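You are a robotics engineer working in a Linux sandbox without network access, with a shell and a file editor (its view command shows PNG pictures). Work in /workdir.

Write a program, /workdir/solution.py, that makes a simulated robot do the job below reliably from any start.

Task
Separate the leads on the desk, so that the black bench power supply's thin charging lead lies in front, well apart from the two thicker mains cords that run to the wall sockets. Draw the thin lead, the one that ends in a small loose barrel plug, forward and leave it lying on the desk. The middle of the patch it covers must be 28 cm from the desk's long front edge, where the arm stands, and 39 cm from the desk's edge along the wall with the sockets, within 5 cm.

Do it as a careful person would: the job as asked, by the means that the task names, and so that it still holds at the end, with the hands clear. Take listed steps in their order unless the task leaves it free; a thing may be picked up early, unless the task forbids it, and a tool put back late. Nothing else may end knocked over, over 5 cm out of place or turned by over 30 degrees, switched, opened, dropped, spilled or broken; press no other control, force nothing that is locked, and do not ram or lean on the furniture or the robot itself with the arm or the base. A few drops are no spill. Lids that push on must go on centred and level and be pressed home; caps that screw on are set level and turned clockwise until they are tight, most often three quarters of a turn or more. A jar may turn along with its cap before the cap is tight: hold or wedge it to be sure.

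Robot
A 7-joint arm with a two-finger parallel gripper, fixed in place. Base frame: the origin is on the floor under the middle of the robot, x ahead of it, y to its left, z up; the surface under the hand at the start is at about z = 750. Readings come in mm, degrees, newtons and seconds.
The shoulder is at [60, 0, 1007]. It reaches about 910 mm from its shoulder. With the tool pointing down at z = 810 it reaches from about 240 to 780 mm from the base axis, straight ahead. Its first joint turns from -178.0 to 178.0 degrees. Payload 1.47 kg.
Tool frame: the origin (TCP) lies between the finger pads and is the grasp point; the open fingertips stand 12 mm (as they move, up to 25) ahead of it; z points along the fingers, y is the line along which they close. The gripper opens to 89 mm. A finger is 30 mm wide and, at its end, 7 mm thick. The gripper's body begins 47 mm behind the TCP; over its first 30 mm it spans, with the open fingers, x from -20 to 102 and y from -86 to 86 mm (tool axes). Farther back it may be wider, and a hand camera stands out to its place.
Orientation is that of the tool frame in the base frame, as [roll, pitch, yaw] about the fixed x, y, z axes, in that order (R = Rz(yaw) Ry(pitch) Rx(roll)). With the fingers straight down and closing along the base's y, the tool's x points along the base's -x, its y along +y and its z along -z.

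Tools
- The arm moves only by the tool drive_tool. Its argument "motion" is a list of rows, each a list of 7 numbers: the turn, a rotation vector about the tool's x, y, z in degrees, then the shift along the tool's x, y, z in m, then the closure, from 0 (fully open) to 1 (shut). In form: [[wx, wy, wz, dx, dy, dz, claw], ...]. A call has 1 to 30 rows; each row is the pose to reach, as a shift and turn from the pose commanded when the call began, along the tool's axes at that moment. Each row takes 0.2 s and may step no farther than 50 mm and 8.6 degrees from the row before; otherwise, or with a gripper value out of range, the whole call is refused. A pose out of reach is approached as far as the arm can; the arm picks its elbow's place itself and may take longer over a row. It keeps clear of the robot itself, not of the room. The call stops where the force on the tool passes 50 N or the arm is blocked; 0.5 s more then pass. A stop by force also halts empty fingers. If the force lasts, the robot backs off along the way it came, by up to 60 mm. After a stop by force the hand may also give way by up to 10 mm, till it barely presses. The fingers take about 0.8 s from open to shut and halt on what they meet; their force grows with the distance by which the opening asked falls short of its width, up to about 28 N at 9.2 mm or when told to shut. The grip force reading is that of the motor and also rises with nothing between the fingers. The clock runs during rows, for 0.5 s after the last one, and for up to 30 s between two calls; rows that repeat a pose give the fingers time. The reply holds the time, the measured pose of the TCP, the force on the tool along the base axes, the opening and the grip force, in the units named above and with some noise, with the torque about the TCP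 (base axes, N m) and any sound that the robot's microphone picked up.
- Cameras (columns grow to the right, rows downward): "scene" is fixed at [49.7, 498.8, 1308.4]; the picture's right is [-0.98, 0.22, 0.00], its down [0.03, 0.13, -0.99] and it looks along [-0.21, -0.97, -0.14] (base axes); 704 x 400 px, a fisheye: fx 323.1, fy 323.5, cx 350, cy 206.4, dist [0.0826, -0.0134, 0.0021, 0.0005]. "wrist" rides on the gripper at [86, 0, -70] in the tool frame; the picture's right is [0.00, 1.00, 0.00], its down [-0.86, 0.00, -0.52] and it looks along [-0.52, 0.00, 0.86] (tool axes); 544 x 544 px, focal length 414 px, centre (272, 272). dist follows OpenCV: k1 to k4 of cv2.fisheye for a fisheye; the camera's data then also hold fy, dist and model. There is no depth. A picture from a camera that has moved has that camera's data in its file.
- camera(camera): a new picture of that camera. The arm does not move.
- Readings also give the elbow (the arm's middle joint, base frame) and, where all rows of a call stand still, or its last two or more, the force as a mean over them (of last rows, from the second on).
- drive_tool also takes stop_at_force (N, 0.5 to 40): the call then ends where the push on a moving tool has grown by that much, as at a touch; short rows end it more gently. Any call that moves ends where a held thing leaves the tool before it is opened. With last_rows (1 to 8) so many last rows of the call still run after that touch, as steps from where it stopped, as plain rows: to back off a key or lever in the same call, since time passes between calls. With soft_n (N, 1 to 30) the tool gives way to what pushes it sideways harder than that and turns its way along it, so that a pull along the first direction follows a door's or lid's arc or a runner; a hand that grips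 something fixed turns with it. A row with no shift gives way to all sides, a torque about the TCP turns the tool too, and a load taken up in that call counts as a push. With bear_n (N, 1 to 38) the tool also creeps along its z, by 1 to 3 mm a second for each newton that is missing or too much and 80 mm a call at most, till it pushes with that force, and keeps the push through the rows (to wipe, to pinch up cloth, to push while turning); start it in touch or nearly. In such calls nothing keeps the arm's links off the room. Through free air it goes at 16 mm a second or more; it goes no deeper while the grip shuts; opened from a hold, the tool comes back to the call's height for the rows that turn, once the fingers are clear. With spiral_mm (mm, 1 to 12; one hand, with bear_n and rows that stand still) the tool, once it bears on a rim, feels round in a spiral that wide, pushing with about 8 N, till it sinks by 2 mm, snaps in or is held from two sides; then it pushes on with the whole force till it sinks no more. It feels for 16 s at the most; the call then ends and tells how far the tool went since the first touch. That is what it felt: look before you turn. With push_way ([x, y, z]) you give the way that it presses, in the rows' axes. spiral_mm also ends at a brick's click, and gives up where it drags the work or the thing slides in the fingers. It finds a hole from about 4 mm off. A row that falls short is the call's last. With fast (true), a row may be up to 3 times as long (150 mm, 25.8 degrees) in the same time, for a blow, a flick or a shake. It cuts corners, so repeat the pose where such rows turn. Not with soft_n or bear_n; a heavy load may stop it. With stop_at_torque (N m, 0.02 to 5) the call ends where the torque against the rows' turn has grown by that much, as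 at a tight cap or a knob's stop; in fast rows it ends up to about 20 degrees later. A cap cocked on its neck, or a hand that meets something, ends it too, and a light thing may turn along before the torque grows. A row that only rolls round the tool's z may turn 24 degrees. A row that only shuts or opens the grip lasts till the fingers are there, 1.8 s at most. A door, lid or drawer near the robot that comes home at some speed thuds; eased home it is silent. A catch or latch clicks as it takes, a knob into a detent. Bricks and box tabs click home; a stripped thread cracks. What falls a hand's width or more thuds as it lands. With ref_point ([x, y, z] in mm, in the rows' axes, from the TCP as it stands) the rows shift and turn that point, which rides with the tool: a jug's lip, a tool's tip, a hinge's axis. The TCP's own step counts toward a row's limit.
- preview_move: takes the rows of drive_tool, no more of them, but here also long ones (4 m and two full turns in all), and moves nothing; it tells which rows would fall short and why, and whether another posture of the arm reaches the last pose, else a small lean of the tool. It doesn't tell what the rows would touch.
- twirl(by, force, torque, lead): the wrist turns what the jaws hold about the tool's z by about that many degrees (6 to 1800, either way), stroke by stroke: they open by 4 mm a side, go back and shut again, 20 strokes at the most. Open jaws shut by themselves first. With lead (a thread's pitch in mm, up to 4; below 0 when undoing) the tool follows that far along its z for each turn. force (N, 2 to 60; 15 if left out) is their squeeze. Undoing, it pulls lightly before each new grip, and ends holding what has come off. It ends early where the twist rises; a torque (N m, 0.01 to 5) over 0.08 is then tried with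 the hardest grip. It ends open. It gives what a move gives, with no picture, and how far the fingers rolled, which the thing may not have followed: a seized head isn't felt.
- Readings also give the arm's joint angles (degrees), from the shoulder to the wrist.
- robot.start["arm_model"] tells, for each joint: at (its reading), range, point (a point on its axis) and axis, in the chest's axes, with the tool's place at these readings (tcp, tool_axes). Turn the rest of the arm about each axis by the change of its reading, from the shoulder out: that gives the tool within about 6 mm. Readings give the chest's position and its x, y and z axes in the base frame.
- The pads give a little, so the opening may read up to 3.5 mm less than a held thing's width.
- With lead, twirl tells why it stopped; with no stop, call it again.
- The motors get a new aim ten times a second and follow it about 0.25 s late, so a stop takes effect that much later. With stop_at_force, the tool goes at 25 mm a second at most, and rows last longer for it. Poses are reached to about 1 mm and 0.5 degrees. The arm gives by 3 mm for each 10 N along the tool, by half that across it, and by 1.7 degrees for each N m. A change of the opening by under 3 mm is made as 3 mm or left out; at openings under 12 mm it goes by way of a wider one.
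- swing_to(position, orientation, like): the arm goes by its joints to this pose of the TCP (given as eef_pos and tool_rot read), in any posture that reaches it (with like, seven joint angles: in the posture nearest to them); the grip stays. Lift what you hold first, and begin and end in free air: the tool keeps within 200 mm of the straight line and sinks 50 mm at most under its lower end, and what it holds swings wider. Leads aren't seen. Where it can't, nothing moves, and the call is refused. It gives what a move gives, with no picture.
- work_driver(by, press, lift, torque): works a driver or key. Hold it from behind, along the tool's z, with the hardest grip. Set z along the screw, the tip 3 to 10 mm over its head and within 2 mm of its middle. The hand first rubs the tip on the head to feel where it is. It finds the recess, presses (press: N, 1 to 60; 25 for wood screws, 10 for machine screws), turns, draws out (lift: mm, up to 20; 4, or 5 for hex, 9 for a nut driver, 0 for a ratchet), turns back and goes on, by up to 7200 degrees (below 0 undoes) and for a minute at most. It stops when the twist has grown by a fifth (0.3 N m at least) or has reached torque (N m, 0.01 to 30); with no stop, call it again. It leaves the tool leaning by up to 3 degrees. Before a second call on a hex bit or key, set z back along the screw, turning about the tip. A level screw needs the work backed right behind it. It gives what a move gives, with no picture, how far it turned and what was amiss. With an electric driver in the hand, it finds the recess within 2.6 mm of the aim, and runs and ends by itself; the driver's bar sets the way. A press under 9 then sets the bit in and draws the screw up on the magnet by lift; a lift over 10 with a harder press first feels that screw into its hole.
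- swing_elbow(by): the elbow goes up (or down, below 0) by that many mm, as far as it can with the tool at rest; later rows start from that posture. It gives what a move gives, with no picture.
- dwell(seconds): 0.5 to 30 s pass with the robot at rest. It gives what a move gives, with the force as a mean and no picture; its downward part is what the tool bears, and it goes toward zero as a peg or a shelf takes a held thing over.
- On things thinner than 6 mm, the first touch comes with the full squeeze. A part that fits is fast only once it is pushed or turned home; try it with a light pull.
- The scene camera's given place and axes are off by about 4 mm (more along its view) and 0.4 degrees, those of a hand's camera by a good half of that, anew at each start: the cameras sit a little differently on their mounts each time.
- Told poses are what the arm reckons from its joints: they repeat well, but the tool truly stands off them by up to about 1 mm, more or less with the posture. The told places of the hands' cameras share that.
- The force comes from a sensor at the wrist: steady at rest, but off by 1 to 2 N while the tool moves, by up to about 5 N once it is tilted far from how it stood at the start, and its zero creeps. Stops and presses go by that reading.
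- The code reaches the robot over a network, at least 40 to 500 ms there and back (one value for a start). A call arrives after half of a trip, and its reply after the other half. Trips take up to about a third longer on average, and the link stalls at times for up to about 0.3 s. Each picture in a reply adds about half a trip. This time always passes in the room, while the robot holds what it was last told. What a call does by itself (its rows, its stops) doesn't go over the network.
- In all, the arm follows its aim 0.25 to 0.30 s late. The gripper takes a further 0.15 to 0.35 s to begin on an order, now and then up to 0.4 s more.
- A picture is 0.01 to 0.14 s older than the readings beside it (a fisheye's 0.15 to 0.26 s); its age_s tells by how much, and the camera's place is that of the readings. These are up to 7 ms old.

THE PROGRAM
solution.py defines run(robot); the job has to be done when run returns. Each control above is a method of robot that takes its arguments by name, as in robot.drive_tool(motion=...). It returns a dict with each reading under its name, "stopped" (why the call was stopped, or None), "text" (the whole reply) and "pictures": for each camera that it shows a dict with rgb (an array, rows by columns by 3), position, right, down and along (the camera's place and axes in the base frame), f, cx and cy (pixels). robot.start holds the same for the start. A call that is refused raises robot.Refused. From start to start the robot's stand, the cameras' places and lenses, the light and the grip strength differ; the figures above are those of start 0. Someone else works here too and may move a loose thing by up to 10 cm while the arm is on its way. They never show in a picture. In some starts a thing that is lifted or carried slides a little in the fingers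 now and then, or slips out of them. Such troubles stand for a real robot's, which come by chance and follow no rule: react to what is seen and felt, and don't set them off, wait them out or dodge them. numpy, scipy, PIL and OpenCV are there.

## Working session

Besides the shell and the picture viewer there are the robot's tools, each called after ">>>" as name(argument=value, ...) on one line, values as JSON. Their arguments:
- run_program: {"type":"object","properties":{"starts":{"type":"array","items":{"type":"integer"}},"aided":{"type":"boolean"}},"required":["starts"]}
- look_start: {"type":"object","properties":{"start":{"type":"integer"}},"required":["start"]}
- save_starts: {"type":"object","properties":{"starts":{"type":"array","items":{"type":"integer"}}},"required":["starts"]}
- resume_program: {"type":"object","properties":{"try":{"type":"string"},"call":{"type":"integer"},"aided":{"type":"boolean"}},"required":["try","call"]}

Start 0 reads:
clock: 0.0
eef_pos: [476.2, 242.1, 965.6]
tool_rot: [180.0, 0.0, 179.8]
force: [0.0, 0.0, 0.0]
wrist_torque: [0.0, 0.0, 0.0]
width: 88.8
grip_force: 0.0
joint angles: [21.1, 2.4, 9.2, 114.4, -0.4, 63.2, -149.4]
elbow: [117.1, 30.9, 1297.9]
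chest position: [0.1, 0.1, 1007.0]
chest axes: [[1.0, -0.0002, 0.0], [0.0002, 1.0, 0.0], [0.0, 0.0, 1.0]]
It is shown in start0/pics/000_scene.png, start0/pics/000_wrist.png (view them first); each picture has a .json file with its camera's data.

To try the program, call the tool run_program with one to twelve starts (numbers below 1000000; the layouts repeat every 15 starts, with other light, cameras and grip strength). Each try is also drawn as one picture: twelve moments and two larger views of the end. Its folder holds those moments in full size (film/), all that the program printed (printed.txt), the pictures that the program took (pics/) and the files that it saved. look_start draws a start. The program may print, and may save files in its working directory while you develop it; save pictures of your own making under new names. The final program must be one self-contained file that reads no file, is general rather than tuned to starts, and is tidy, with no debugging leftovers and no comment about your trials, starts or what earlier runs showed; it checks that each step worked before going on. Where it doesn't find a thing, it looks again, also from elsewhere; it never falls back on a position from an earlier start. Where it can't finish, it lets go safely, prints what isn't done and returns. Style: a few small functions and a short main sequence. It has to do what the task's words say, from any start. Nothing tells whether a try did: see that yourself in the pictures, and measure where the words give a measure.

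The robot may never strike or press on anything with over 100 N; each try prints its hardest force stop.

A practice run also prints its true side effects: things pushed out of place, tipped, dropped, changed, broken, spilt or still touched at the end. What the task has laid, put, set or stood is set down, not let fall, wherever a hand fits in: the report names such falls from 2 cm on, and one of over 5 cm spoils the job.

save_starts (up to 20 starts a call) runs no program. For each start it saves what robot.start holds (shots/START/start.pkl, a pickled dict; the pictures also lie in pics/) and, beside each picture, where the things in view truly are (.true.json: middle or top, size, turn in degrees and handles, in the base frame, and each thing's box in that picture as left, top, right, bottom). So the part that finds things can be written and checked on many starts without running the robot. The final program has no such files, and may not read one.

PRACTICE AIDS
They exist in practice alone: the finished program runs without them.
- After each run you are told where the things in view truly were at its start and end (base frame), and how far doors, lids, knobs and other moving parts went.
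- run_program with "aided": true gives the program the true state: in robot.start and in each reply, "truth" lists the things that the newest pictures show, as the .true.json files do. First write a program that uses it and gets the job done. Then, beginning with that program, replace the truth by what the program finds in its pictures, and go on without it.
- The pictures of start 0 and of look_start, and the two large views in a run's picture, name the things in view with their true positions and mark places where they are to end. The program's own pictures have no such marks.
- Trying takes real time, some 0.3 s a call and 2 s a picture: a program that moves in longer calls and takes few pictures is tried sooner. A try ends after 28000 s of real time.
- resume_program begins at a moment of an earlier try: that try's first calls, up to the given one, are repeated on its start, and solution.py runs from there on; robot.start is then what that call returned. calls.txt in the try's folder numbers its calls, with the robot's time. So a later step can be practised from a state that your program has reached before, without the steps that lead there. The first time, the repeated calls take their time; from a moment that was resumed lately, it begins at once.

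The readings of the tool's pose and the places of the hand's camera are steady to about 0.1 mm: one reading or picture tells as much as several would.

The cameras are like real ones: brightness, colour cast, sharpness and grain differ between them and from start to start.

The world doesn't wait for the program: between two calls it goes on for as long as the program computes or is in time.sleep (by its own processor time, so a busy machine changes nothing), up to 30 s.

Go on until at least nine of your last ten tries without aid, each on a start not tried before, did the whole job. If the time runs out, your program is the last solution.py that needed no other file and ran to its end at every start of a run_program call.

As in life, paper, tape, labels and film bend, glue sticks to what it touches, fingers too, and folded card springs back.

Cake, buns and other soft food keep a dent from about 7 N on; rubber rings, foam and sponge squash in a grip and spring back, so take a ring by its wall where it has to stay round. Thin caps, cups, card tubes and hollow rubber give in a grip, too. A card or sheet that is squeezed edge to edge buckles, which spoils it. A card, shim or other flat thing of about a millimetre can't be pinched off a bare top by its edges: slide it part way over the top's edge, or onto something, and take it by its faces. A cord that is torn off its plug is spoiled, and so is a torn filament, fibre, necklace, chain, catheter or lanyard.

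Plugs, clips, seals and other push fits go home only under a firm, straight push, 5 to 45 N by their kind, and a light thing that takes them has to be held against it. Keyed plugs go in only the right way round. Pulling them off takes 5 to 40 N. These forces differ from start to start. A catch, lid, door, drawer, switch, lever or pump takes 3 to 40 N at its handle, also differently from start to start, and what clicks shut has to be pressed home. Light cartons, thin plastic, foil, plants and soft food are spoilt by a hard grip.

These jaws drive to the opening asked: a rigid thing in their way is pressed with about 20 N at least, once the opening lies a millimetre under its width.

```bash
cd /workdir; ls -laR . | head -50; cat start0/pics/*.json; nproc; python3 -V; python3 -c "import cv2, scipy, numpy; print(cv2.__version__, scipy.__version__, numpy.__version__)"; pip list 2>/dev/null
```

```text
.:
total 16
drwxr-xr-x  4 agent agent 4096 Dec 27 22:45 .
drwxr-xr-x 22 root  root  4096 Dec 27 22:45 ..
drwxr-xr-x  2 agent agent 4096 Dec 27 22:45 pics
drwxr-xr-x  3 agent agent 4096 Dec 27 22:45 start0

./pics:
total 8
drwxr-xr-x 2 agent agent 4096 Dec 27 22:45 .
drwxr-xr-x 4 agent agent 4096 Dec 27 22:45 ..

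./start0:
total 12
drwxr-xr-x 3 agent agent 4096 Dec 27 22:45 .
drwxr-xr-x 4 agent agent 4096 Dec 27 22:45 ..
drwxr-xr-x 2 agent agent 4096 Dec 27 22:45 pics

./start0/pics:
total 672
drwxr-xr-x 2 agent agent   4096 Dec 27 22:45 .
drwxr-xr-x 3 agent agent   4096 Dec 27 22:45 ..
-rw-r--r-- 1 agent agent    271 Jan  1  1970 000_scene.json
-rw-r--r-- 1 agent agent 294911 Jan  1  1970 000_scene.png
-rw-r--r-- 1 agent agent    194 Jan  1  1970 000_wrist.json
-rw-r--r-- 1 agent agent 374718 Jan  1  1970 000_wrist.png
{"position": [49.7, 498.8, 1308.4], "right": [-0.9765, 0.2154, 0.0], "down": [0.0297, 0.1348, -0.9904], "along": [-0.2134, -0.9672, -0.1381], "f": 323.1, "cx": 350.0, "cy": 206.4, "fy": 323.5, "dist": [0.0826, -0.0134, 0.0021, 0.0005], "model": "fisheye", "age_s": 0.179}{"position": [391.5, 242.9, 1035.9], "right": [0.0041, 1.0, 0.0004], "down": [0.8556, -0.0037, 0.5177], "along": [0.5177, -0.0018, -0.8556], "f": 413.8, "cx": 272.0, "cy": 272.0, "age_s": 0.023}2
Python 3.13.15
4.12.0 1.16.1 2.3.5
```

View /workdir/start0/pics/000_scene.png

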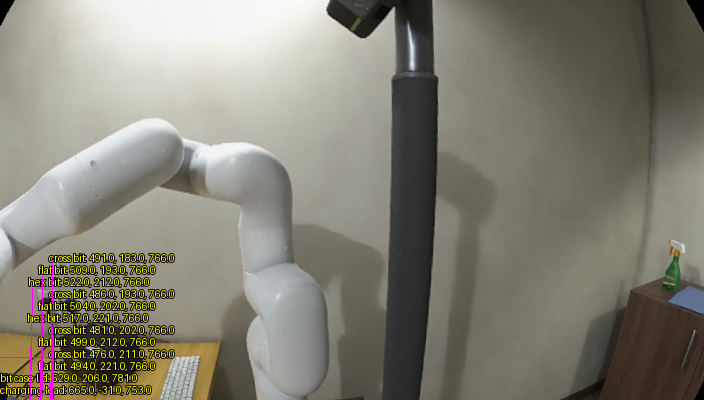

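View /workdir/start0/pics/000_wrist.png

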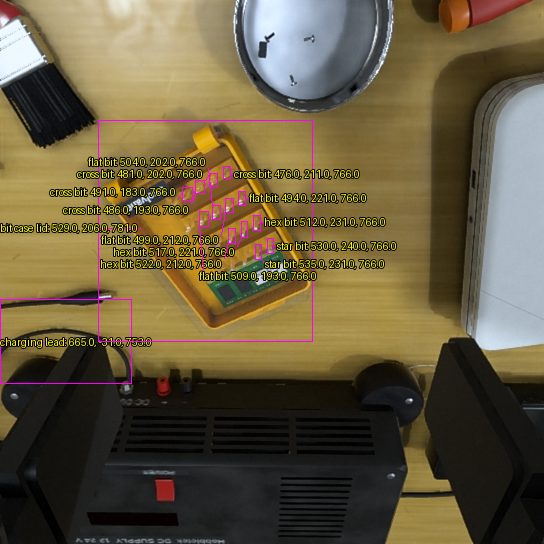

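>>> save_starts(starts=[0,1,2,3,4,5,6,7,8,9,10,11,12,13,14])

```text
shots/0: start.pkl, pics/000_scene.true.json, pics/000_wrist.true.json
shots/1: start.pkl, pics/000_scene.true.json, pics/000_wrist.true.json
shots/2: start.pkl, pics/000_scene.true.json, pics/000_wrist.true.json
shots/3: start.pkl, pics/000_scene.true.json, pics/000_wrist.true.json
shots/4: start.pkl, pics/000_scene.true.json, pics/000_wrist.true.json
shots/5: start.pkl, pics/000_scene.true.json, pics/000_wrist.true.json
shots/6: start.pkl, pics/000_scene.true.json, pics/000_wrist.true.json
shots/7: start.pkl, pics/000_scene.true.json, pics/000_wrist.true.json
shots/8: start.pkl, pics/000_scene.true.json, pics/000_wrist.true.json
shots/9: start.pkl, pics/000_scene.true.json, pics/000_wrist.true.json
shots/10: start.pkl, pics/000_scene.true.json, pics/000_wrist.true.json
shots/11: start.pkl, pics/000_scene.true.json, pics/000_wrist.true.json
shots/12: start.pkl, pics/000_scene.true.json, pics/000_wrist.true.json
shots/13: start.pkl, pics/000_scene.true.json, pics/000_wrist.true.json
shots/14: start.pkl, pics/000_scene.true.json, pics/000_wrist.true.json
```

>>> look_start(start=1)

```text
clock: 0.0
eef_pos: [265.0, 362.9, 1043.2]
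tool_rot: [180.0, 0.1, -179.9]
force: [0.0, 0.0, 0.0]
wrist_torque: [0.0, 0.0, 0.0]
width: 88.7
grip_force: 0.0
joint angles: [60.2, -12.1, 0.3, 117.2, 0.0, 74.9, -119.5]
elbow: [55.2, -9.1, 1303.9]
chest position: [-0.1, -0.0, 1006.9]
chest axes: [[1.0, 0.0004, 0.0], [-0.0004, 1.0, 0.0], [0.0, 0.0, 1.0]]
pictures: runs/002_start1/pics/000_scene.png, runs/002_start1/pics/000_wrist.png
```

```bash
cd /workdir; ls -R shots/0 runs; cat shots/0/pics/*.true.json; python3 -c "
import pickle
for i in range(15):
    s=pickle.load(open(f'shots/{i}/start.pkl','rb'))
    if i==0:
        for k,v in s.items():
            if k!='pictures': print(k,repr(v))
        for k,v in s['pictures'].items(): print(k,{a:(b if a!='rgb' else b.shape) for a,b in v.items()})
    print(i,s['eef_pos'],s['tool_rot'],s['pictures']['scene']['position'],s['pictures']['scene']['along'])
"
python3 -c "
from PIL import Image
W=Image.new('RGB',(544*4,544*4))
S=Image.new('RGB',(704*3,400*5))
for i in range(15):
    W.paste(Image.open(f'shots/{i}/pics/000_wrist.png'),(544*(i%4),544*(i//4)))
    S.paste(Image.open(f'shots/{i}/pics/000_scene.png'),(704*(i%3),400*(i//3)))
W.save('pics/allw.png');S.save('pics/alls.png')
"
```

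```text
runs:
002_start1

runs/002_start1:
pics

runs/002_start1/pics:
000_scene.json
000_scene.png
000_wrist.json
000_wrist.png

shots/0:
pics
start.pkl

shots/0/pics:
000_scene.json
000_scene.png
000_scene.true.json
000_wrist.json
000_wrist.png
000_wrist.true.json
{"time_s": 0.0, "things": [{"name": "charging lead", "centre": [665.0, -31.0, 753.0], "corners": [[746.0, -118.0, 752.0], [678.0, 109.0, 770.0], [590.0, 67.0, 756.0], [685.0, -147.0, 752.0]], "top_z": 770.0, "box": [-32, 357, 95, 508]}, {"name": "repair desk", "top": [570.0, 250.0, 750.0], "size": [1300.0, 600.0], "yaw": -90.0}, {"name": "bit case lid", "centre": [529.0, 206.0, 781.0], "handles": [[594.0, 231.0, 772.0]], "moves": "turns", "axis": [0.48, -0.88, 0.0], "pivot": [471.0, 169.0, 770.0], "now": -0.0, "shut_open": [0.0, 125.0], "box": [-5, 443, 106, 559]}, {"name": "flat bit", "centre": [494.0, 221.0, 766.0], "size": [4.0, 4.0, 28.0], "yaw": -62.0, "tilt": 0, "foot_top_z": [752.0, 780.0], "box": [38, 516, 47, 526]}, {"name": "cross bit", "centre": [476.0, 211.0, 766.0], "size": [4.0, 4.0, 28.0], "yaw": -62.0, "tilt": 0, "foot_top_z": [752.0, 780.0], "box": [49, 514, 58, 524]}, {"name": "hex bit", "centre": [512.0, 231.0, 766.0], "size": [4.0, 4.0, 28.0], "yaw": -62.0, "tilt": 0, "foot_top_z": [752.0, 780.0]}, {"name": "flat bit", "centre": [499.0, 212.0, 766.0], "size": [4.0, 4.0, 28.0], "yaw": -62.0, "tilt": 0, "foot_top_z": [752.0, 780.0], "box": [38, 511, 47, 521]}, {"name": "cross bit", "centre": [481.0, 202.0, 766.0], "size": [4.0, 4.0, 28.0], "yaw": -62.0, "tilt": 0, "foot_top_z": [752.0, 780.0], "box": [49, 509, 57, 519]}, {"name": "hex bit", "centre": [517.0, 221.0, 766.0], "size": [4.0, 4.0, 28.0], "yaw": -62.0, "tilt": 0, "foot_top_z": [752.0, 780.0], "box": [27, 513, 36, 524]}, {"name": "flat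 bit", "centre": [504.0, 202.0, 766.0], "size": [4.0, 4.0, 28.0], "yaw": -62.0, "tilt": 0, "foot_top_z": [752.0, 780.0], "box": [38, 506, 47, 517]}, {"name": "cross bit", "centre": [486.0, 193.0, 766.0], "size": [4.0, 4.0, 28.0], "yaw": -62.0, "tilt": 0, "foot_top_z": [752.0, 780.0], "box": [49, 505, 57, 514]}, {"name": "star bit", "centre": [530.0, 240.0, 766.0], "size": [4.0, 4.0, 28.0], "yaw": -62.0, "tilt": 0, "foot_top_z": [752.0, 780.0]}, {"name": "hex bit", "centre": [522.0, 212.0, 766.0], "size": [4.0, 4.0, 28.0], "yaw": -62.0, "tilt": 0, "foot_top_z": [752.0, 780.0], "box": [28, 509, 36, 519]}, {"name": "flat bit", "centre": [509.0, 193.0, 766.0], "size": [4.0, 4.0, 28.0], "yaw": -62.0, "tilt": 0, "foot_top_z": [752.0, 780.0], "box": [38, 502, 46, 512]}, {"name": "star bit", "centre": [535.0, 231.0, 766.0], "size": [4.0, 4.0, 28.0], "yaw": -62.0, "tilt": 0, "foot_top_z": [752.0, 780.0]}, {"name": "cross bit", "centre": [491.0, 183.0, 766.0], "size": [4.0, 4.0, 28.0], "yaw": -62.0, "tilt": 0, "foot_top_z": [752.0, 780.0], "box": [49, 500, 56, 509]}]}{"time_s": 0.0, "things": [{"name": "charging lead", "centre": [665.0, -31.0, 753.0], "corners": [[746.0, -118.0, 752.0], [678.0, 109.0, 770.0], [590.0, 67.0, 756.0], [685.0, -147.0, 752.0]], "top_z": 770.0, "box": [0, 299, 131, 383]}, {"name": "repair desk", "top": [570.0, 250.0, 750.0], "size": [1300.0, 600.0], "yaw": -90.0}, {"name": "bit case lid", "centre": [529.0, 206.0, 781.0], "handles": [[594.0, 231.0, 772.0]], "moves": "turns", "axis": [0.48, -0.88, 0.0], "pivot": [471.0, 169.0, 770.0], "now": -0.0, "shut_open": [0.0, 125.0], "box": [98, 120, 312, 341]}, {"name": "flat bit", "centre": [494.0, 221.0, 766.0], "size": [4.0, 4.0, 28.0], "yaw": -62.0, "tilt": 0, "foot_top_z": [752.0, 780.0], "box": [238, 191, 245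, 205]}, {"name": "cross bit", "centre": [476.0, 211.0, 766.0], "size": [4.0, 4.0, 28.0], "yaw": -62.0, "tilt": 0, "foot_top_z": [752.0, 780.0], "box": [223, 166, 230, 178]}, {"name": "hex bit", "centre": [512.0, 231.0, 766.0], "size": [4.0, 4.0, 28.0], "yaw": -62.0, "tilt": 0, "foot_top_z": [752.0, 780.0], "box": [253, 215, 260, 230]}, {"name": "flat bit", "centre": [499.0, 212.0, 766.0], "size": [4.0, 4.0, 28.0], "yaw": -62.0, "tilt": 0, "foot_top_z": [752.0, 780.0], "box": [225, 198, 233, 212]}, {"name": "cross bit", "centre": [481.0, 202.0, 766.0], "size": [4.0, 4.0, 28.0], "yaw": -62.0, "tilt": 0, "foot_top_z": [752.0, 780.0], "box": [209, 173, 217, 186]}, {"name": "hex bit", "centre": [517.0, 221.0, 766.0], "size": [4.0, 4.0, 28.0], "yaw": -62.0, "tilt": 0, "foot_top_z": [752.0, 780.0], "box": [241, 221, 247, 237]}, {"name": "flat bit", "centre": [504.0, 202.0, 766.0], "size": [4.0, 4.0, 28.0], "yaw": -62.0, "tilt": 0, "foot_top_z": [752.0, 780.0], "box": [212, 205, 220, 219]}, {"name": "cross bit", "centre": [486.0, 193.0, 766.0], "size": [4.0, 4.0, 28.0], "yaw": -62.0, "tilt": 0, "foot_top_z": [752.0, 780.0], "box": [195, 180, 204, 193]}, {"name": "star bit", "centre": [530.0, 240.0, 766.0], "size": [4.0, 4.0, 28.0], "yaw": -62.0, "tilt": 0, "foot_top_z": [752.0, 780.0], "box": [267, 238, 273, 253]}, {"name": "hex bit", "centre": [522.0, 212.0, 766.0], "size": [4.0, 4.0, 28.0], "yaw": -62.0, "tilt": 0, "foot_top_z": [752.0, 780.0], "box": [228, 228, 235, 243]}, {"name": "flat bit", "centre": [509.0, 193.0, 766.0], "size": [4.0, 4.0, 28.0], "yaw": -62.0, "tilt": 0, "foot_top_z": [752.0, 780.0], "box": [199, 211, 208, 226]}, {"name": "star bit", "centre": [535.0, 231.0, 766.0], "size": [4.0, 4.0, 28.0], "yaw": -62.0, "tilt": 0, "foot_top_z": [752.0, 780.0], "box":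 [255, 244, 261, 259]}, {"name": "cross bit", "centre": [491.0, 183.0, 766.0], "size": [4.0, 4.0, 28.0], "yaw": -62.0, "tilt": 0, "foot_top_z": [752.0, 780.0], "box": [182, 187, 192, 200]}]}stopped None
text 'clock: 0.0\neef_pos: [476.2, 242.1, 965.6]\ntool_rot: [180.0, 0.0, 179.8]\nforce: [0.0, 0.0, 0.0]\nwrist_torque: [0.0, 0.0, 0.0]\nwidth: 88.8\ngrip_force: 0.0\njoint angles: [21.1, 2.4, 9.2, 114.4, -0.4, 63.2, -149.4]\nelbow: [117.1, 30.9, 1297.9]\nchest position: [0.1, 0.1, 1007.0]\nchest axes: [[1.0, -0.0002, 0.0], [0.0002, 1.0, 0.0], [0.0, 0.0, 1.0]]'
clock 0.0
eef_pos [476.2, 242.1, 965.6]
tool_rot [180.0, 0.0, 179.8]
force [0.0, 0.0, 0.0]
wrist_torque [0.0, 0.0, 0.0]
width 88.8
grip_force 0.0
joint angles [21.1, 2.4, 9.2, 114.4, -0.4, 63.2, -149.4]
elbow [117.1, 30.9, 1297.9]
chest position [0.1, 0.1, 1007.0]
chest axes [[1.0, -0.0002, 0.0], [0.0002, 1.0, 0.0], [0.0, 0.0, 1.0]]
arm_model {'at': [21.1, 2.4, 9.2, 114.44, -0.42, 63.17, -149.36], 'range': [[-175.0, 175.0], [-116.0, 118.0], [-175.0, 175.0], [-3.0, 181.0], [-175.0, 175.0], [-95.0, 178.0], [-175.0, 175.0]], 'point': [[60.0, 0.0, 0.0], [60.0, 0.0, 0.0], [71.4, 4.4, 292.7], [116.7, 30.9, 290.6], [410.6, 203.2, 205.3], [410.6, 203.2, 205.3], [476.1, 241.8, 108.3]], 'axis': [[0.0, 0.0, 1.0], [-0.36, 0.933, 0.0], [0.039, 0.0151, 0.9991], [-0.5044, 0.8634, 0.0067], [0.7692, 0.4529, -0.4509], [-0.5073, 0.8618, 0.0002], [0.0003, 0.0004, -1.0]], 'slides': [False, False, False, False, False, False, False], 'tcp': [476.1, 241.9, -41.5], 'tool_axes': [[-1.0, 0.0027, -0.0003], [0.0027, 1.0, 0.0004], [0.0003, 0.0004, -1.0]]}
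scene {'position': array([  49.7,  498.8, 1308.4]), 'right': array([-0.9765,  0.2154,  0.    ]), 'down': array([ 0.0297,  0.1348, -0.9904]), 'along': array([-0.2134, -0.9672, -0.1381]), 'f': 323.1, 'cx': 350.0, 'cy': 206.4, 'fy': 323.5, 'dist': array([ 0.0826, -0.0134,  0.0021,  0.0005]), 'model': 'fisheye', 'age_s': 0.179, 'rgb': (400, 704, 3)}
wrist {'position': array([ 391.5,  242.9, 1035.9]), 'right': array([4.1e-03, 1.0e+00, 4.0e-04]), 'down': array([ 0.8556, -0.0037,  0.5177]), 'along': array([ 0.5177, -0.0018, -0.8556]), 'f': 413.8, 'cx': 272.0, 'cy': 272.0, 'age_s': 0.023, 'rgb': (544, 544, 3)}
0 [476.2, 242.1, 965.6] [180.0, 0.0, 179.8] [  49.7  498.8 1308.4] [-0.2134 -0.9672 -0.1381]
1 [265.0, 362.9, 1043.2] [180.0, 0.1, -179.9] [ 399.5  499.8 1467.4] [-0.4513 -0.137  -0.8818]
2 [325.9, 362.7, 1015.8] [180.0, 0.0, -180.0] [  50.8  650.  1467.5] [ 0.6839 -0.0154 -0.7294]
3 [358.3, -296.5, 973.8] [-180.0, 0.0, 180.0] [  51.2  499.9 1308.4] [ 0.9961 -0.0579 -0.0662]
4 [452.1, 97.9, 1020.5] [-179.9, 0.0, 180.0] [ 399.5  649.6 1467.4] [-0.4016 -0.3273 -0.8553]
5 [317.4, 300.8, 976.9] [180.0, 0.0, -179.9] [  51.   499.6 1307.8] [ 0.7986 -0.3106 -0.5156]
6 [393.9, -303.9, 1004.8] [-180.0, 0.0, -179.9] [  51.2  499.6 1308.7] [ 0.9449 -0.2749  0.1777]
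7 [376.1, 107.0, 964.6] [180.0, 0.0, -180.0] [  50.5  649.4 1307.6] [ 0.3924 -0.5063 -0.7679]
8 [469.9, 253.7, 970.2] [-180.0, 0.0, -179.9] [ 220.7  499.1 1308.2] [ 0.5854 -0.7583 -0.2867]
9 [459.5, -59.0, 994.8] [-179.9, 0.0, 180.0] [ 221.1  499.5 1308.9] [ 0.878  -0.3735  0.2995]
10 [508.6, 26.5, 1021.7] [179.9, 0.2, -180.0] [ 220.5  649.6 1467.4] [ 0.4254 -0.3647 -0.8283]
11 [142.4, 332.4, 1045.8] [-179.9, 0.1, -179.9] [  50.8  650.2 1467.5] [ 0.6008  0.1321 -0.7884]
12 [448.9, 77.8, 1006.6] [-180.0, 0.1, 180.0] [  50.   649.6 1467.3] [-0.0072 -0.3493 -0.937 ]
13 [237.2, 353.7, 1016.3] [-180.0, 0.0, -179.9] [ 220.4  498.9 1308.1] [ 0.2752 -0.8773 -0.3931]
14 [240.0, 293.5, 1016.5] [179.9, 0.0, -180.0] [ 220.4  498.9 1308. ] [ 0.3449 -0.8568 -0.3832]
```

View /workdir/pics/allw.png

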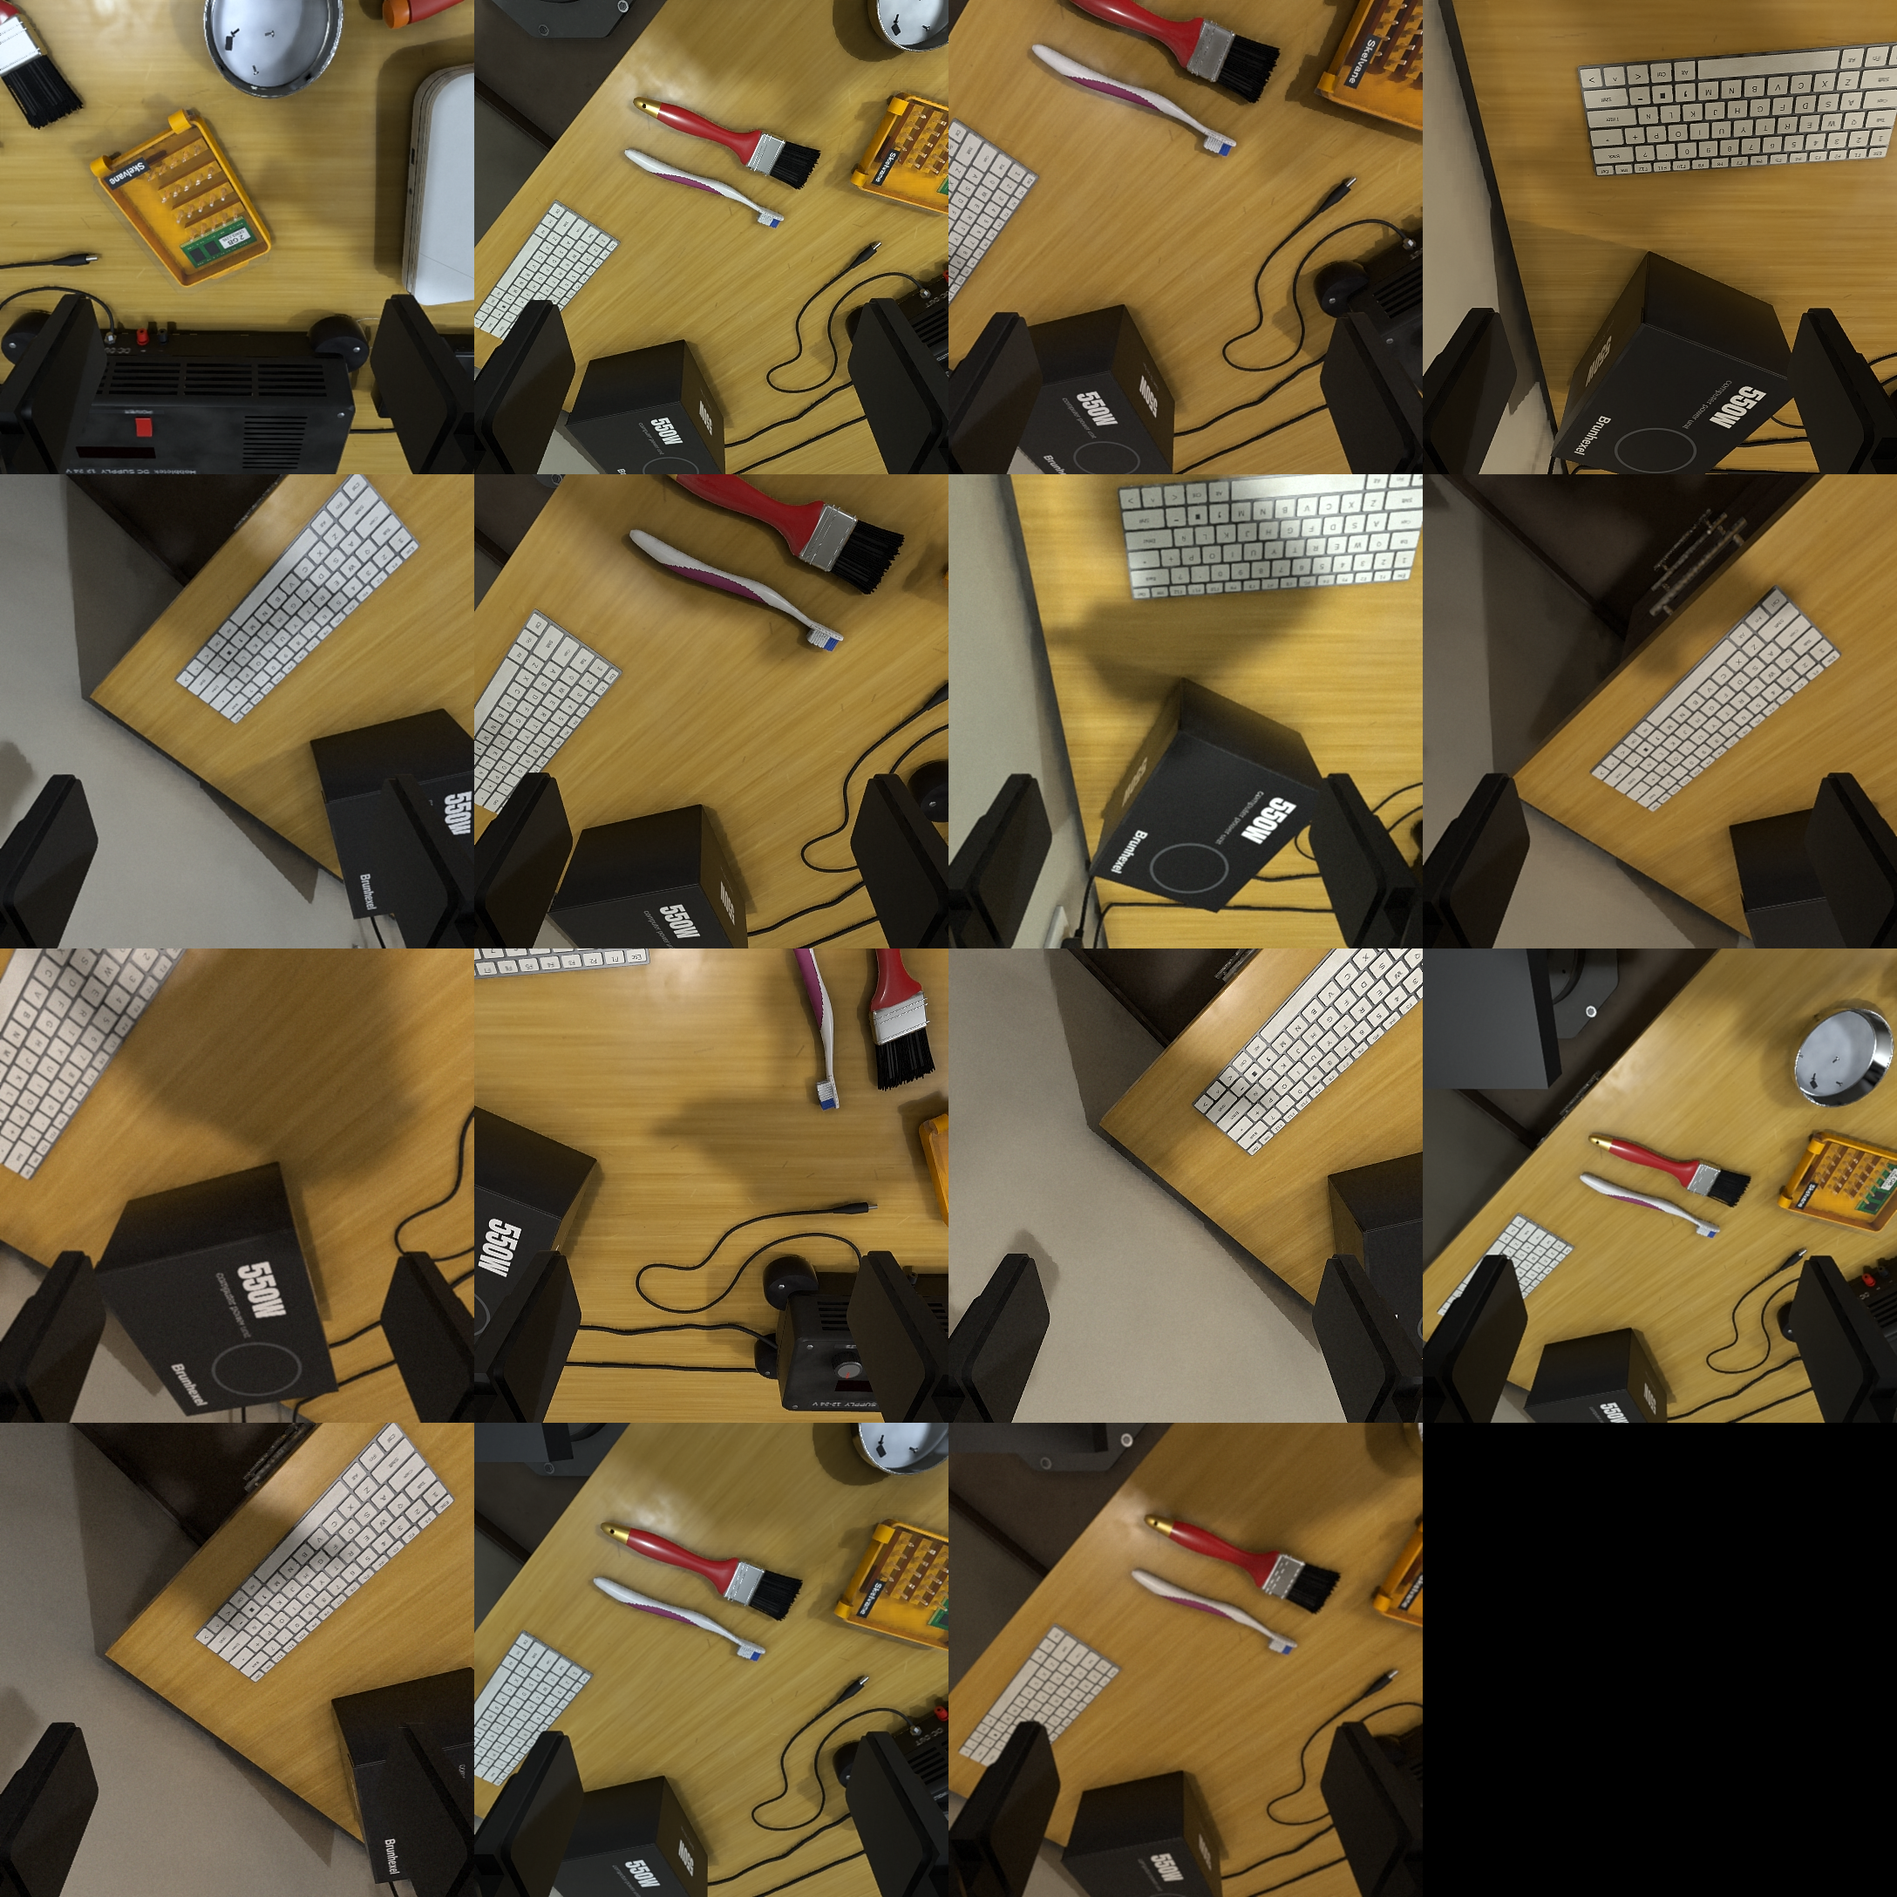

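View /workdir/pics/alls.png

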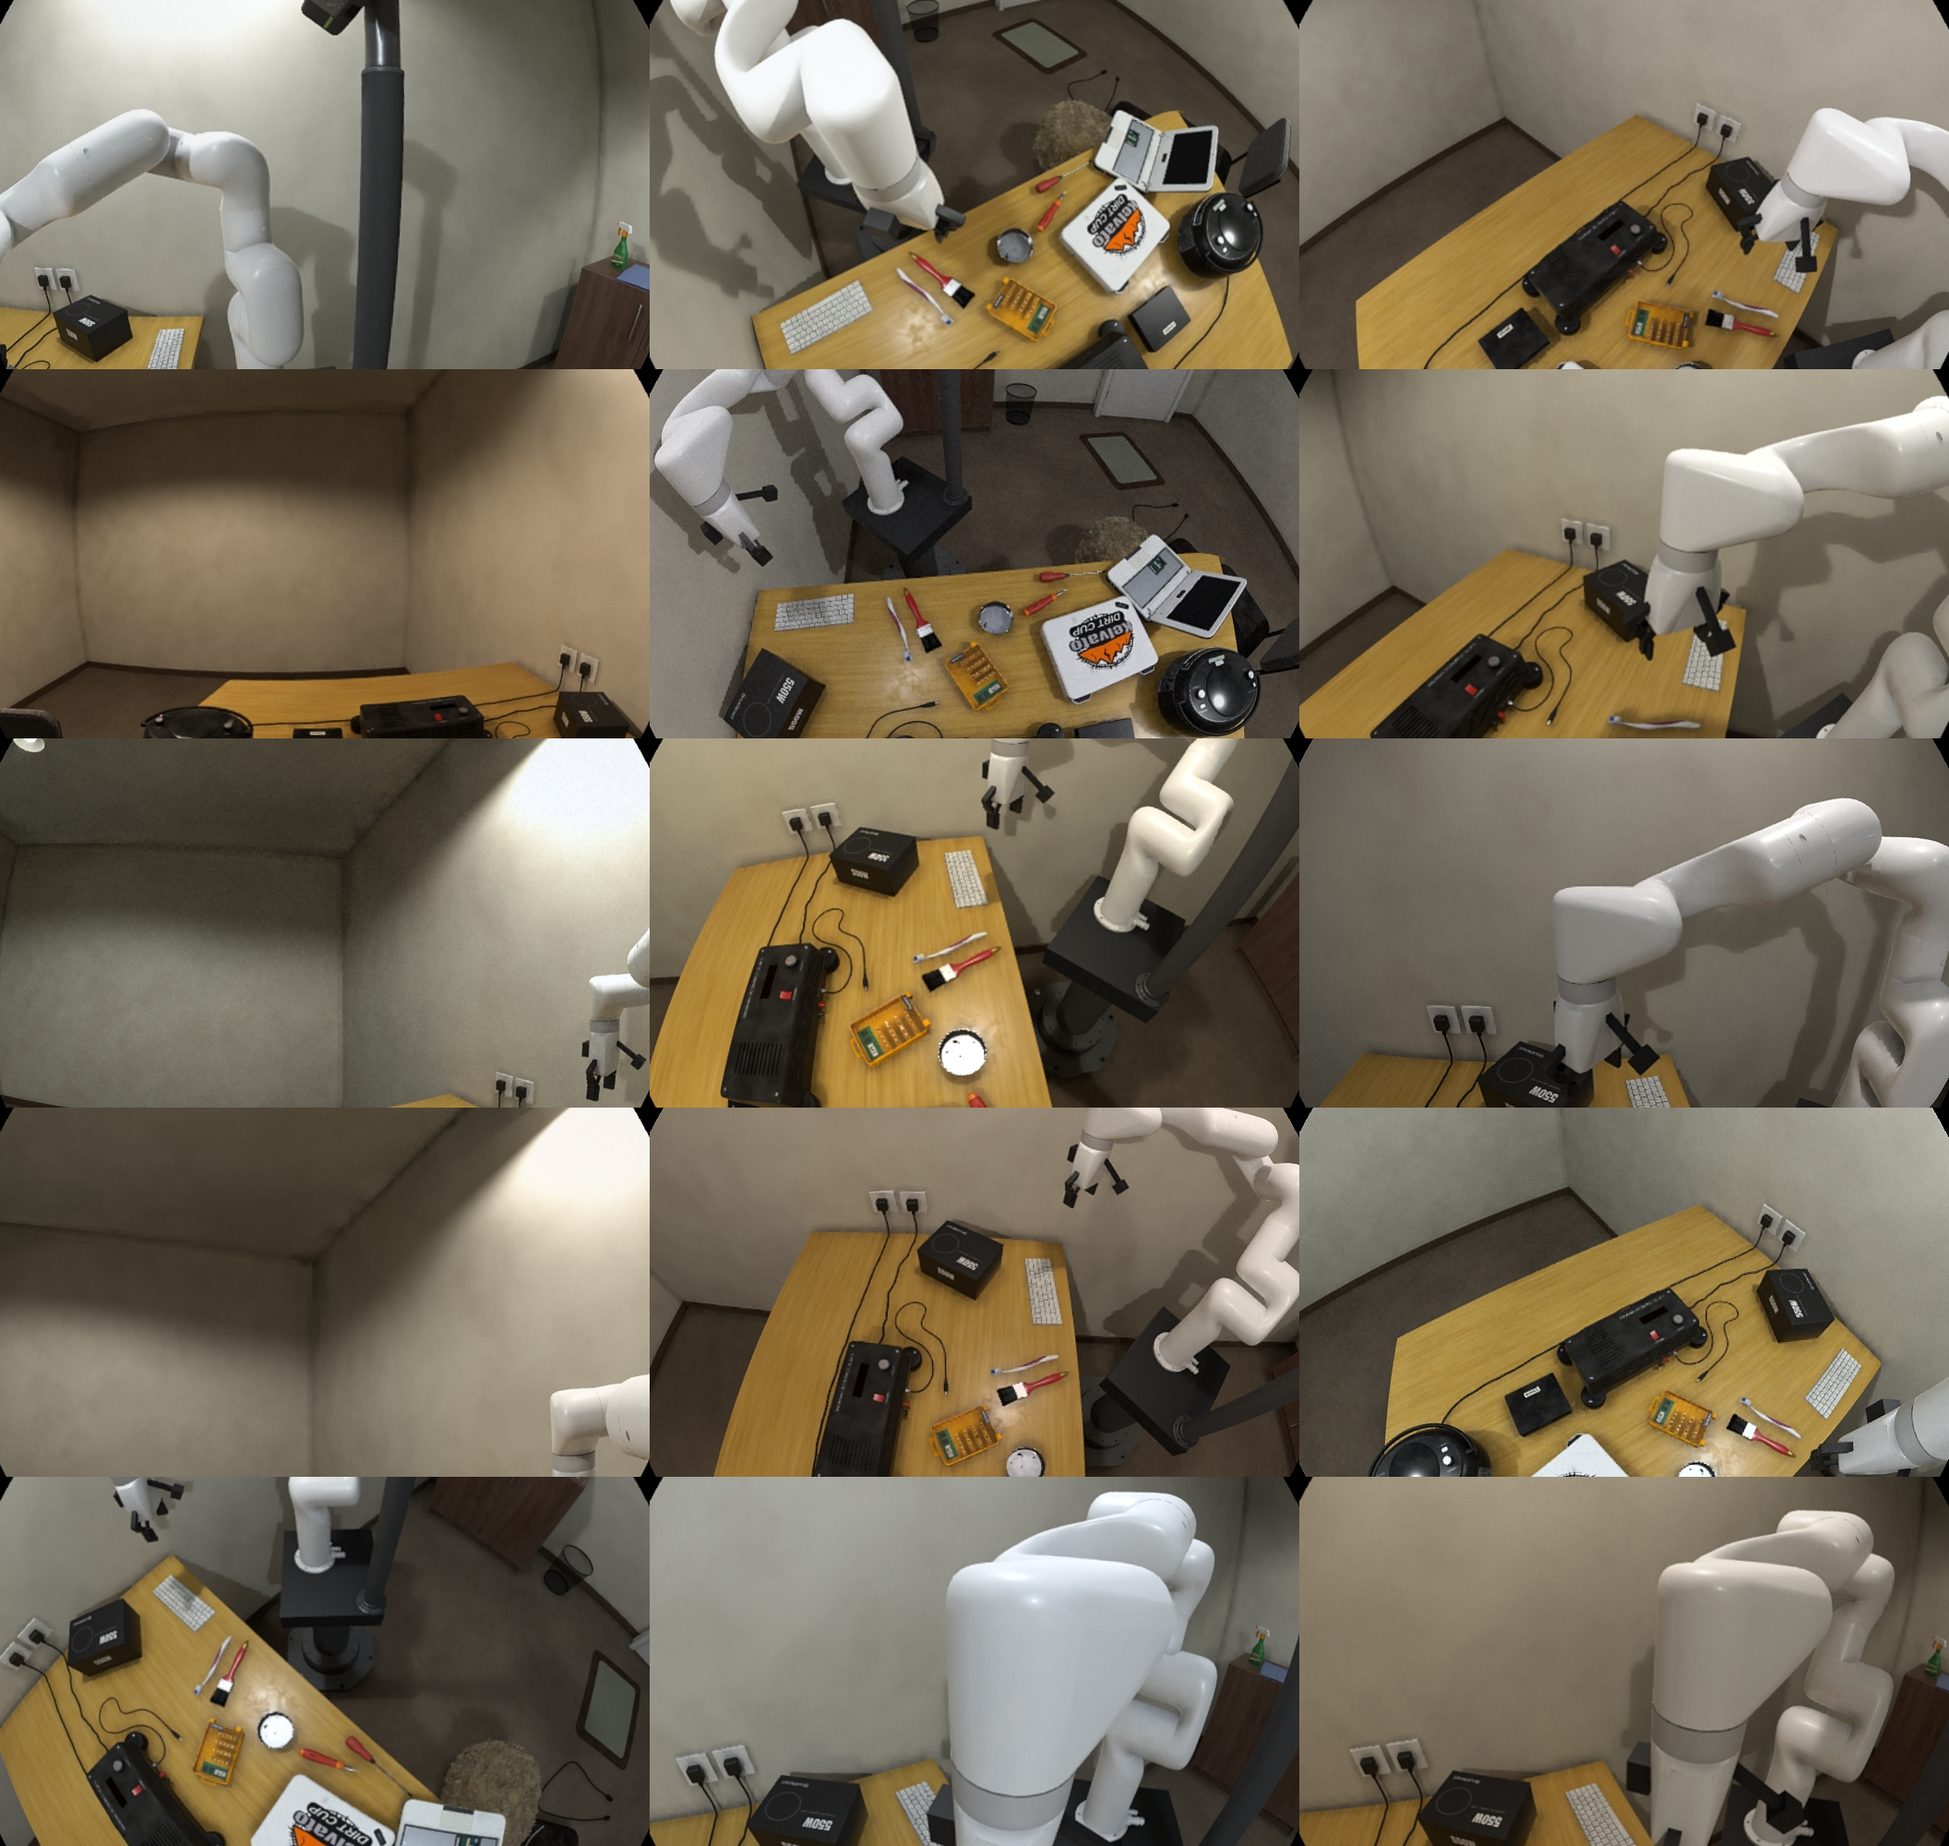

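```bash
cd /workdir; python3 -c "
import json,numpy as np,pickle
for i in range(15):
    th={}
    for c in ('scene','wrist'):
        for t in json.load(open(f'shots/{i}/pics/000_{c}.true.json'))['things']: th[t['name']]=t
    s=pickle.load(open(f'shots/{i}/start.pkl','rb'))
    d=th.get('repair desk'); l=th.get('charging lead')
    print(i,d, [k for k in th if 'bit' not in k], s['joint angles'])
    if l: print('    ',l)
"
```

```text
0 {'name': 'repair desk', 'top': [570.0, 250.0, 750.0], 'size': [1300.0, 600.0], 'yaw': -90.0} ['charging lead', 'repair desk'] [21.1, 2.4, 9.2, 114.4, -0.4, 63.2, -149.4]
     {'name': 'charging lead', 'centre': [665.0, -31.0, 753.0], 'corners': [[746.0, -118.0, 752.0], [678.0, 109.0, 770.0], [590.0, 67.0, 756.0], [685.0, -147.0, 752.0]], 'top_z': 770.0, 'box': [0, 299, 131, 383]}
1 {'name': 'repair desk', 'top': [297.0, 651.0, 750.0], 'size': [1300.0, 600.0], 'yaw': -45.0} ['charging lead', 'repair desk', 'dusting brush', 'toothbrush', 'rubber pad', 'case screw', 'screw tin'] [60.2, -12.1, 0.3, 117.2, 0.0, 74.9, -119.5]
     {'name': 'charging lead', 'centre': [562.0, 519.0, 753.0], 'corners': [[682.0, 515.0, 752.0], [472.0, 627.0, 770.0], [440.0, 535.0, 756.0], [659.0, 451.0, 752.0]], 'top_z': 770.0, 'box': [335, 306, 515, 451]}
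2 {'name': 'repair desk', 'top': [261.0, 615.0, 750.0], 'size': [1300.0, 600.0], 'yaw': -45.0} ['charging lead', 'repair desk', 'toothbrush', 'dusting brush', 'charging plug'] [53.6, -5.3, 0.2, 114.8, 0.0, 70.5, -126.3]
     {'name': 'charging lead', 'centre': [527.0, 484.0, 753.0], 'corners': [[647.0, 480.0, 752.0], [437.0, 592.0, 770.0], [404.0, 500.0, 756.0], [624.0, 416.0, 752.0]], 'top_z': 770.0, 'box': [314, 241, 526, 426]}
3 {'name': 'repair desk', 'top': [570.0, 250.0, 750.0], 'size': [1300.0, 600.0], 'yaw': -90.0} ['charging lead', 'repair desk', 'spare netbook keyboard', 'carton flap', 'power unit carton', 'toothbrush', 'bench power supply plug', 'dusting brush'] [-43.5, -9.5, -1.3, 126.1, -0.2, 63.4, 135.4]
     {'name': 'charging lead', 'centre': [665.0, -31.0, 753.0], 'corners': [[746.0, -118.0, 752.0], [678.0, 109.0, 770.0], [590.0, 67.0, 756.0], [685.0, -147.0, 752.0]], 'top_z': 770.0, 'box': [399, 404, 544, 492]}
4 {'name': 'repair desk', 'top': [297.0, 651.0, 750.0], 'size': [1300.0, 600.0], 'yaw': -45.0} ['charging lead', 'repair desk', 'spare netbook keyboard', 'carton flap', 'power unit carton', 'toothbrush', 'dusting brush'] [94.8, -41.1, -61.8, 120.5, -35.7, 83.4, -135.0]
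     {'name': 'charging lead', 'centre': [562.0, 519.0, 753.0], 'corners': [[682.0, 515.0, 752.0], [472.0, 627.0, 770.0], [440.0, 535.0, 756.0], [659.0, 451.0, 752.0]], 'top_z': 770.0}
5 {'name': 'repair desk', 'top': [261.0, 615.0, 750.0], 'size': [1300.0, 600.0], 'yaw': -45.0} ['charging lead', 'repair desk', 'toothbrush', 'dusting brush', 'charging plug', 'spare netbook keyboard', 'screw tin', 'carton flap', 'memory module', 'voltage dial', 'power unit carton', 'power supply switch'] [48.9, -14.4, 0.4, 130.3, 0.1, 64.1, -130.7]
     {'name': 'charging lead', 'centre': [527.0, 484.0, 753.0], 'corners': [[647.0, 480.0, 752.0], [437.0, 592.0, 770.0], [404.0, 500.0, 756.0], [624.0, 416.0, 752.0]], 'top_z': 770.0, 'box': [374, 267, 544, 457]}
6 {'name': 'repair desk', 'top': [570.0, 250.0, 750.0], 'size': [1300.0, 600.0], 'yaw': -90.0} ['charging lead', 'repair desk', 'carton flap', 'spare netbook keyboard', 'power unit carton', 'bench power supply plug', 'toothbrush'] [-40.5, -4.8, -1.8, 116.0, -0.2, 68.7, 137.8]
     {'name': 'charging lead', 'centre': [665.0, -31.0, 753.0], 'corners': [[746.0, -118.0, 752.0], [678.0, 109.0, 770.0], [590.0, 67.0, 756.0], [685.0, -147.0, 752.0]], 'top_z': 770.0, 'box': [396, 353, 544, 444]}
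7 {'name': 'repair desk', 'top': [297.0, 651.0, 750.0], 'size': [1300.0, 600.0], 'yaw': -45.0} ['charging lead', 'repair desk', 'spare netbook keyboard', 'toothbrush', 'dusting brush', 'carton flap', 'power unit carton'] [70.5, -38.3, -44.0, 141.2, -27.1, 70.5, -137.0]
     {'name': 'charging lead', 'centre': [562.0, 519.0, 753.0], 'corners': [[682.0, 515.0, 752.0], [472.0, 627.0, 770.0], [440.0, 535.0, 756.0], [659.0, 451.0, 752.0]], 'top_z': 770.0}
8 None ['charging lead', 'carton flap', 'power unit carton', 'spare netbook keyboard', 'toothbrush', 'dusting brush', 'charging plug', 'voltage dial', 'bench power supply cord', 'bench power supply plug'] [22.6, 2.3, 9.2, 113.7, -0.4, 64.0, -148.0]
     {'name': 'charging lead', 'centre': [527.0, 484.0, 753.0], 'corners': [[647.0, 480.0, 752.0], [437.0, 592.0, 770.0], [404.0, 500.0, 756.0], [624.0, 416.0, 752.0]], 'top_z': 770.0, 'box': [452, 182, 544, 360]}
9 None ['charging lead', 'toothbrush', 'dusting brush', 'carton flap', 'charging plug', 'spare netbook keyboard', 'power unit carton', 'voltage dial', 'power supply switch', 'bench power supply cord', 'bench power supply'] [-96.4, -52.1, 64.7, 122.9, 45.6, 87.0, 133.1]
     {'name': 'charging lead', 'centre': [665.0, -31.0, 753.0], 'corners': [[746.0, -118.0, 752.0], [678.0, 109.0, 770.0], [590.0, 67.0, 756.0], [685.0, -147.0, 752.0]], 'top_z': 770.0, 'box': [185, 299, 445, 419]}
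10 {'name': 'repair desk', 'top': [297.0, 651.0, 750.0], 'size': [1300.0, 600.0], 'yaw': -45.0} ['charging lead', 'repair desk', 'spare netbook keyboard', 'carton flap', 'power unit carton'] [92.0, -32.1, -72.7, 112.5, -31.0, 79.6, -151.7]
     {'name': 'charging lead', 'centre': [562.0, 519.0, 753.0], 'corners': [[682.0, 515.0, 752.0], [472.0, 627.0, 770.0], [440.0, 535.0, 756.0], [659.0, 451.0, 752.0]], 'top_z': 770.0}
11 {'name': 'repair desk', 'top': [261.0, 615.0, 750.0], 'size': [1300.0, 600.0], 'yaw': -45.0} ['charging lead', 'repair desk', 'dusting brush', 'toothbrush', 'rubber pad', 'screw tin'] [76.8, -26.7, -0.6, 129.4, -0.3, 77.3, -103.7]
     {'name': 'charging lead', 'centre': [527.0, 484.0, 753.0], 'corners': [[647.0, 480.0, 752.0], [437.0, 592.0, 770.0], [404.0, 500.0, 756.0], [624.0, 416.0, 752.0]], 'top_z': 770.0, 'box': [325, 367, 432, 488]}
12 {'name': 'repair desk', 'top': [297.0, 651.0, 750.0], 'size': [1300.0, 600.0], 'yaw': -45.0} ['charging lead', 'repair desk', 'spare netbook keyboard', 'carton flap', 'power unit carton', 'toothbrush', 'dusting brush'] [89.0, -40.6, -60.8, 124.0, -35.2, 80.6, -138.1]
     {'name': 'charging lead', 'centre': [562.0, 519.0, 753.0], 'corners': [[682.0, 515.0, 752.0], [472.0, 627.0, 770.0], [440.0, 535.0, 756.0], [659.0, 451.0, 752.0]], 'top_z': 770.0}
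13 None ['charging lead', 'dusting brush', 'toothbrush', 'rubber pad', 'case screw', 'screw tin'] [62.9, -15.8, 0.4, 125.1, 0.1, 70.7, -116.9]
     {'name': 'charging lead', 'centre': [527.0, 484.0, 753.0], 'corners': [[647.0, 480.0, 752.0], [437.0, 592.0, 770.0], [404.0, 500.0, 756.0], [624.0, 416.0, 752.0]], 'top_z': 770.0, 'box': [318, 319, 505, 468]}
14 None ['charging lead', 'toothbrush', 'dusting brush', 'screw tin', 'charging plug', 'spare netbook keyboard', 'carton flap'] [58.9, -26.2, -0.4, 133.8, -0.1, 72.3, -121.4]
     {'name': 'charging lead', 'centre': [527.0, 484.0, 753.0], 'corners': [[647.0, 480.0, 752.0], [437.0, 592.0, 770.0], [404.0, 500.0, 756.0], [624.0, 416.0, 752.0]], 'top_z': 770.0, 'box': [365, 313, 544, 462]}
```

View /workdir/runs/002_start1/pics/000_wrist.png

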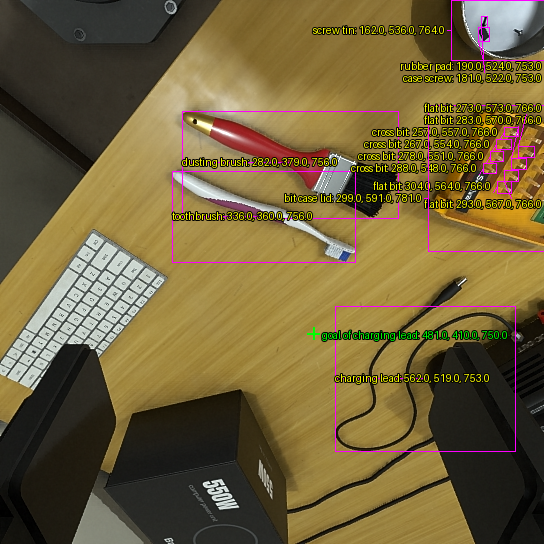

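>>> look_start(start=10)

```text
clock: 0.0
eef_pos: [508.6, 26.5, 1021.7]
tool_rot: [179.9, 0.2, -180.0]
force: [0.0, 0.0, 0.0]
wrist_torque: [0.0, 0.0, 0.0]
width: 88.7
grip_force: 0.1
joint angles: [92.0, -32.1, -72.7, 112.5, -31.0, 79.6, -151.7]
elbow: [115.1, -140.2, 1263.9]
chest position: [0.1, -0.1, 1007.0]
chest axes: [[1.0, 0.0004, 0.0], [-0.0004, 1.0, 0.0], [0.0, 0.0, 1.0]]
pictures: runs/003_start10/pics/000_scene.png, runs/003_start10/pics/000_wrist.png
```

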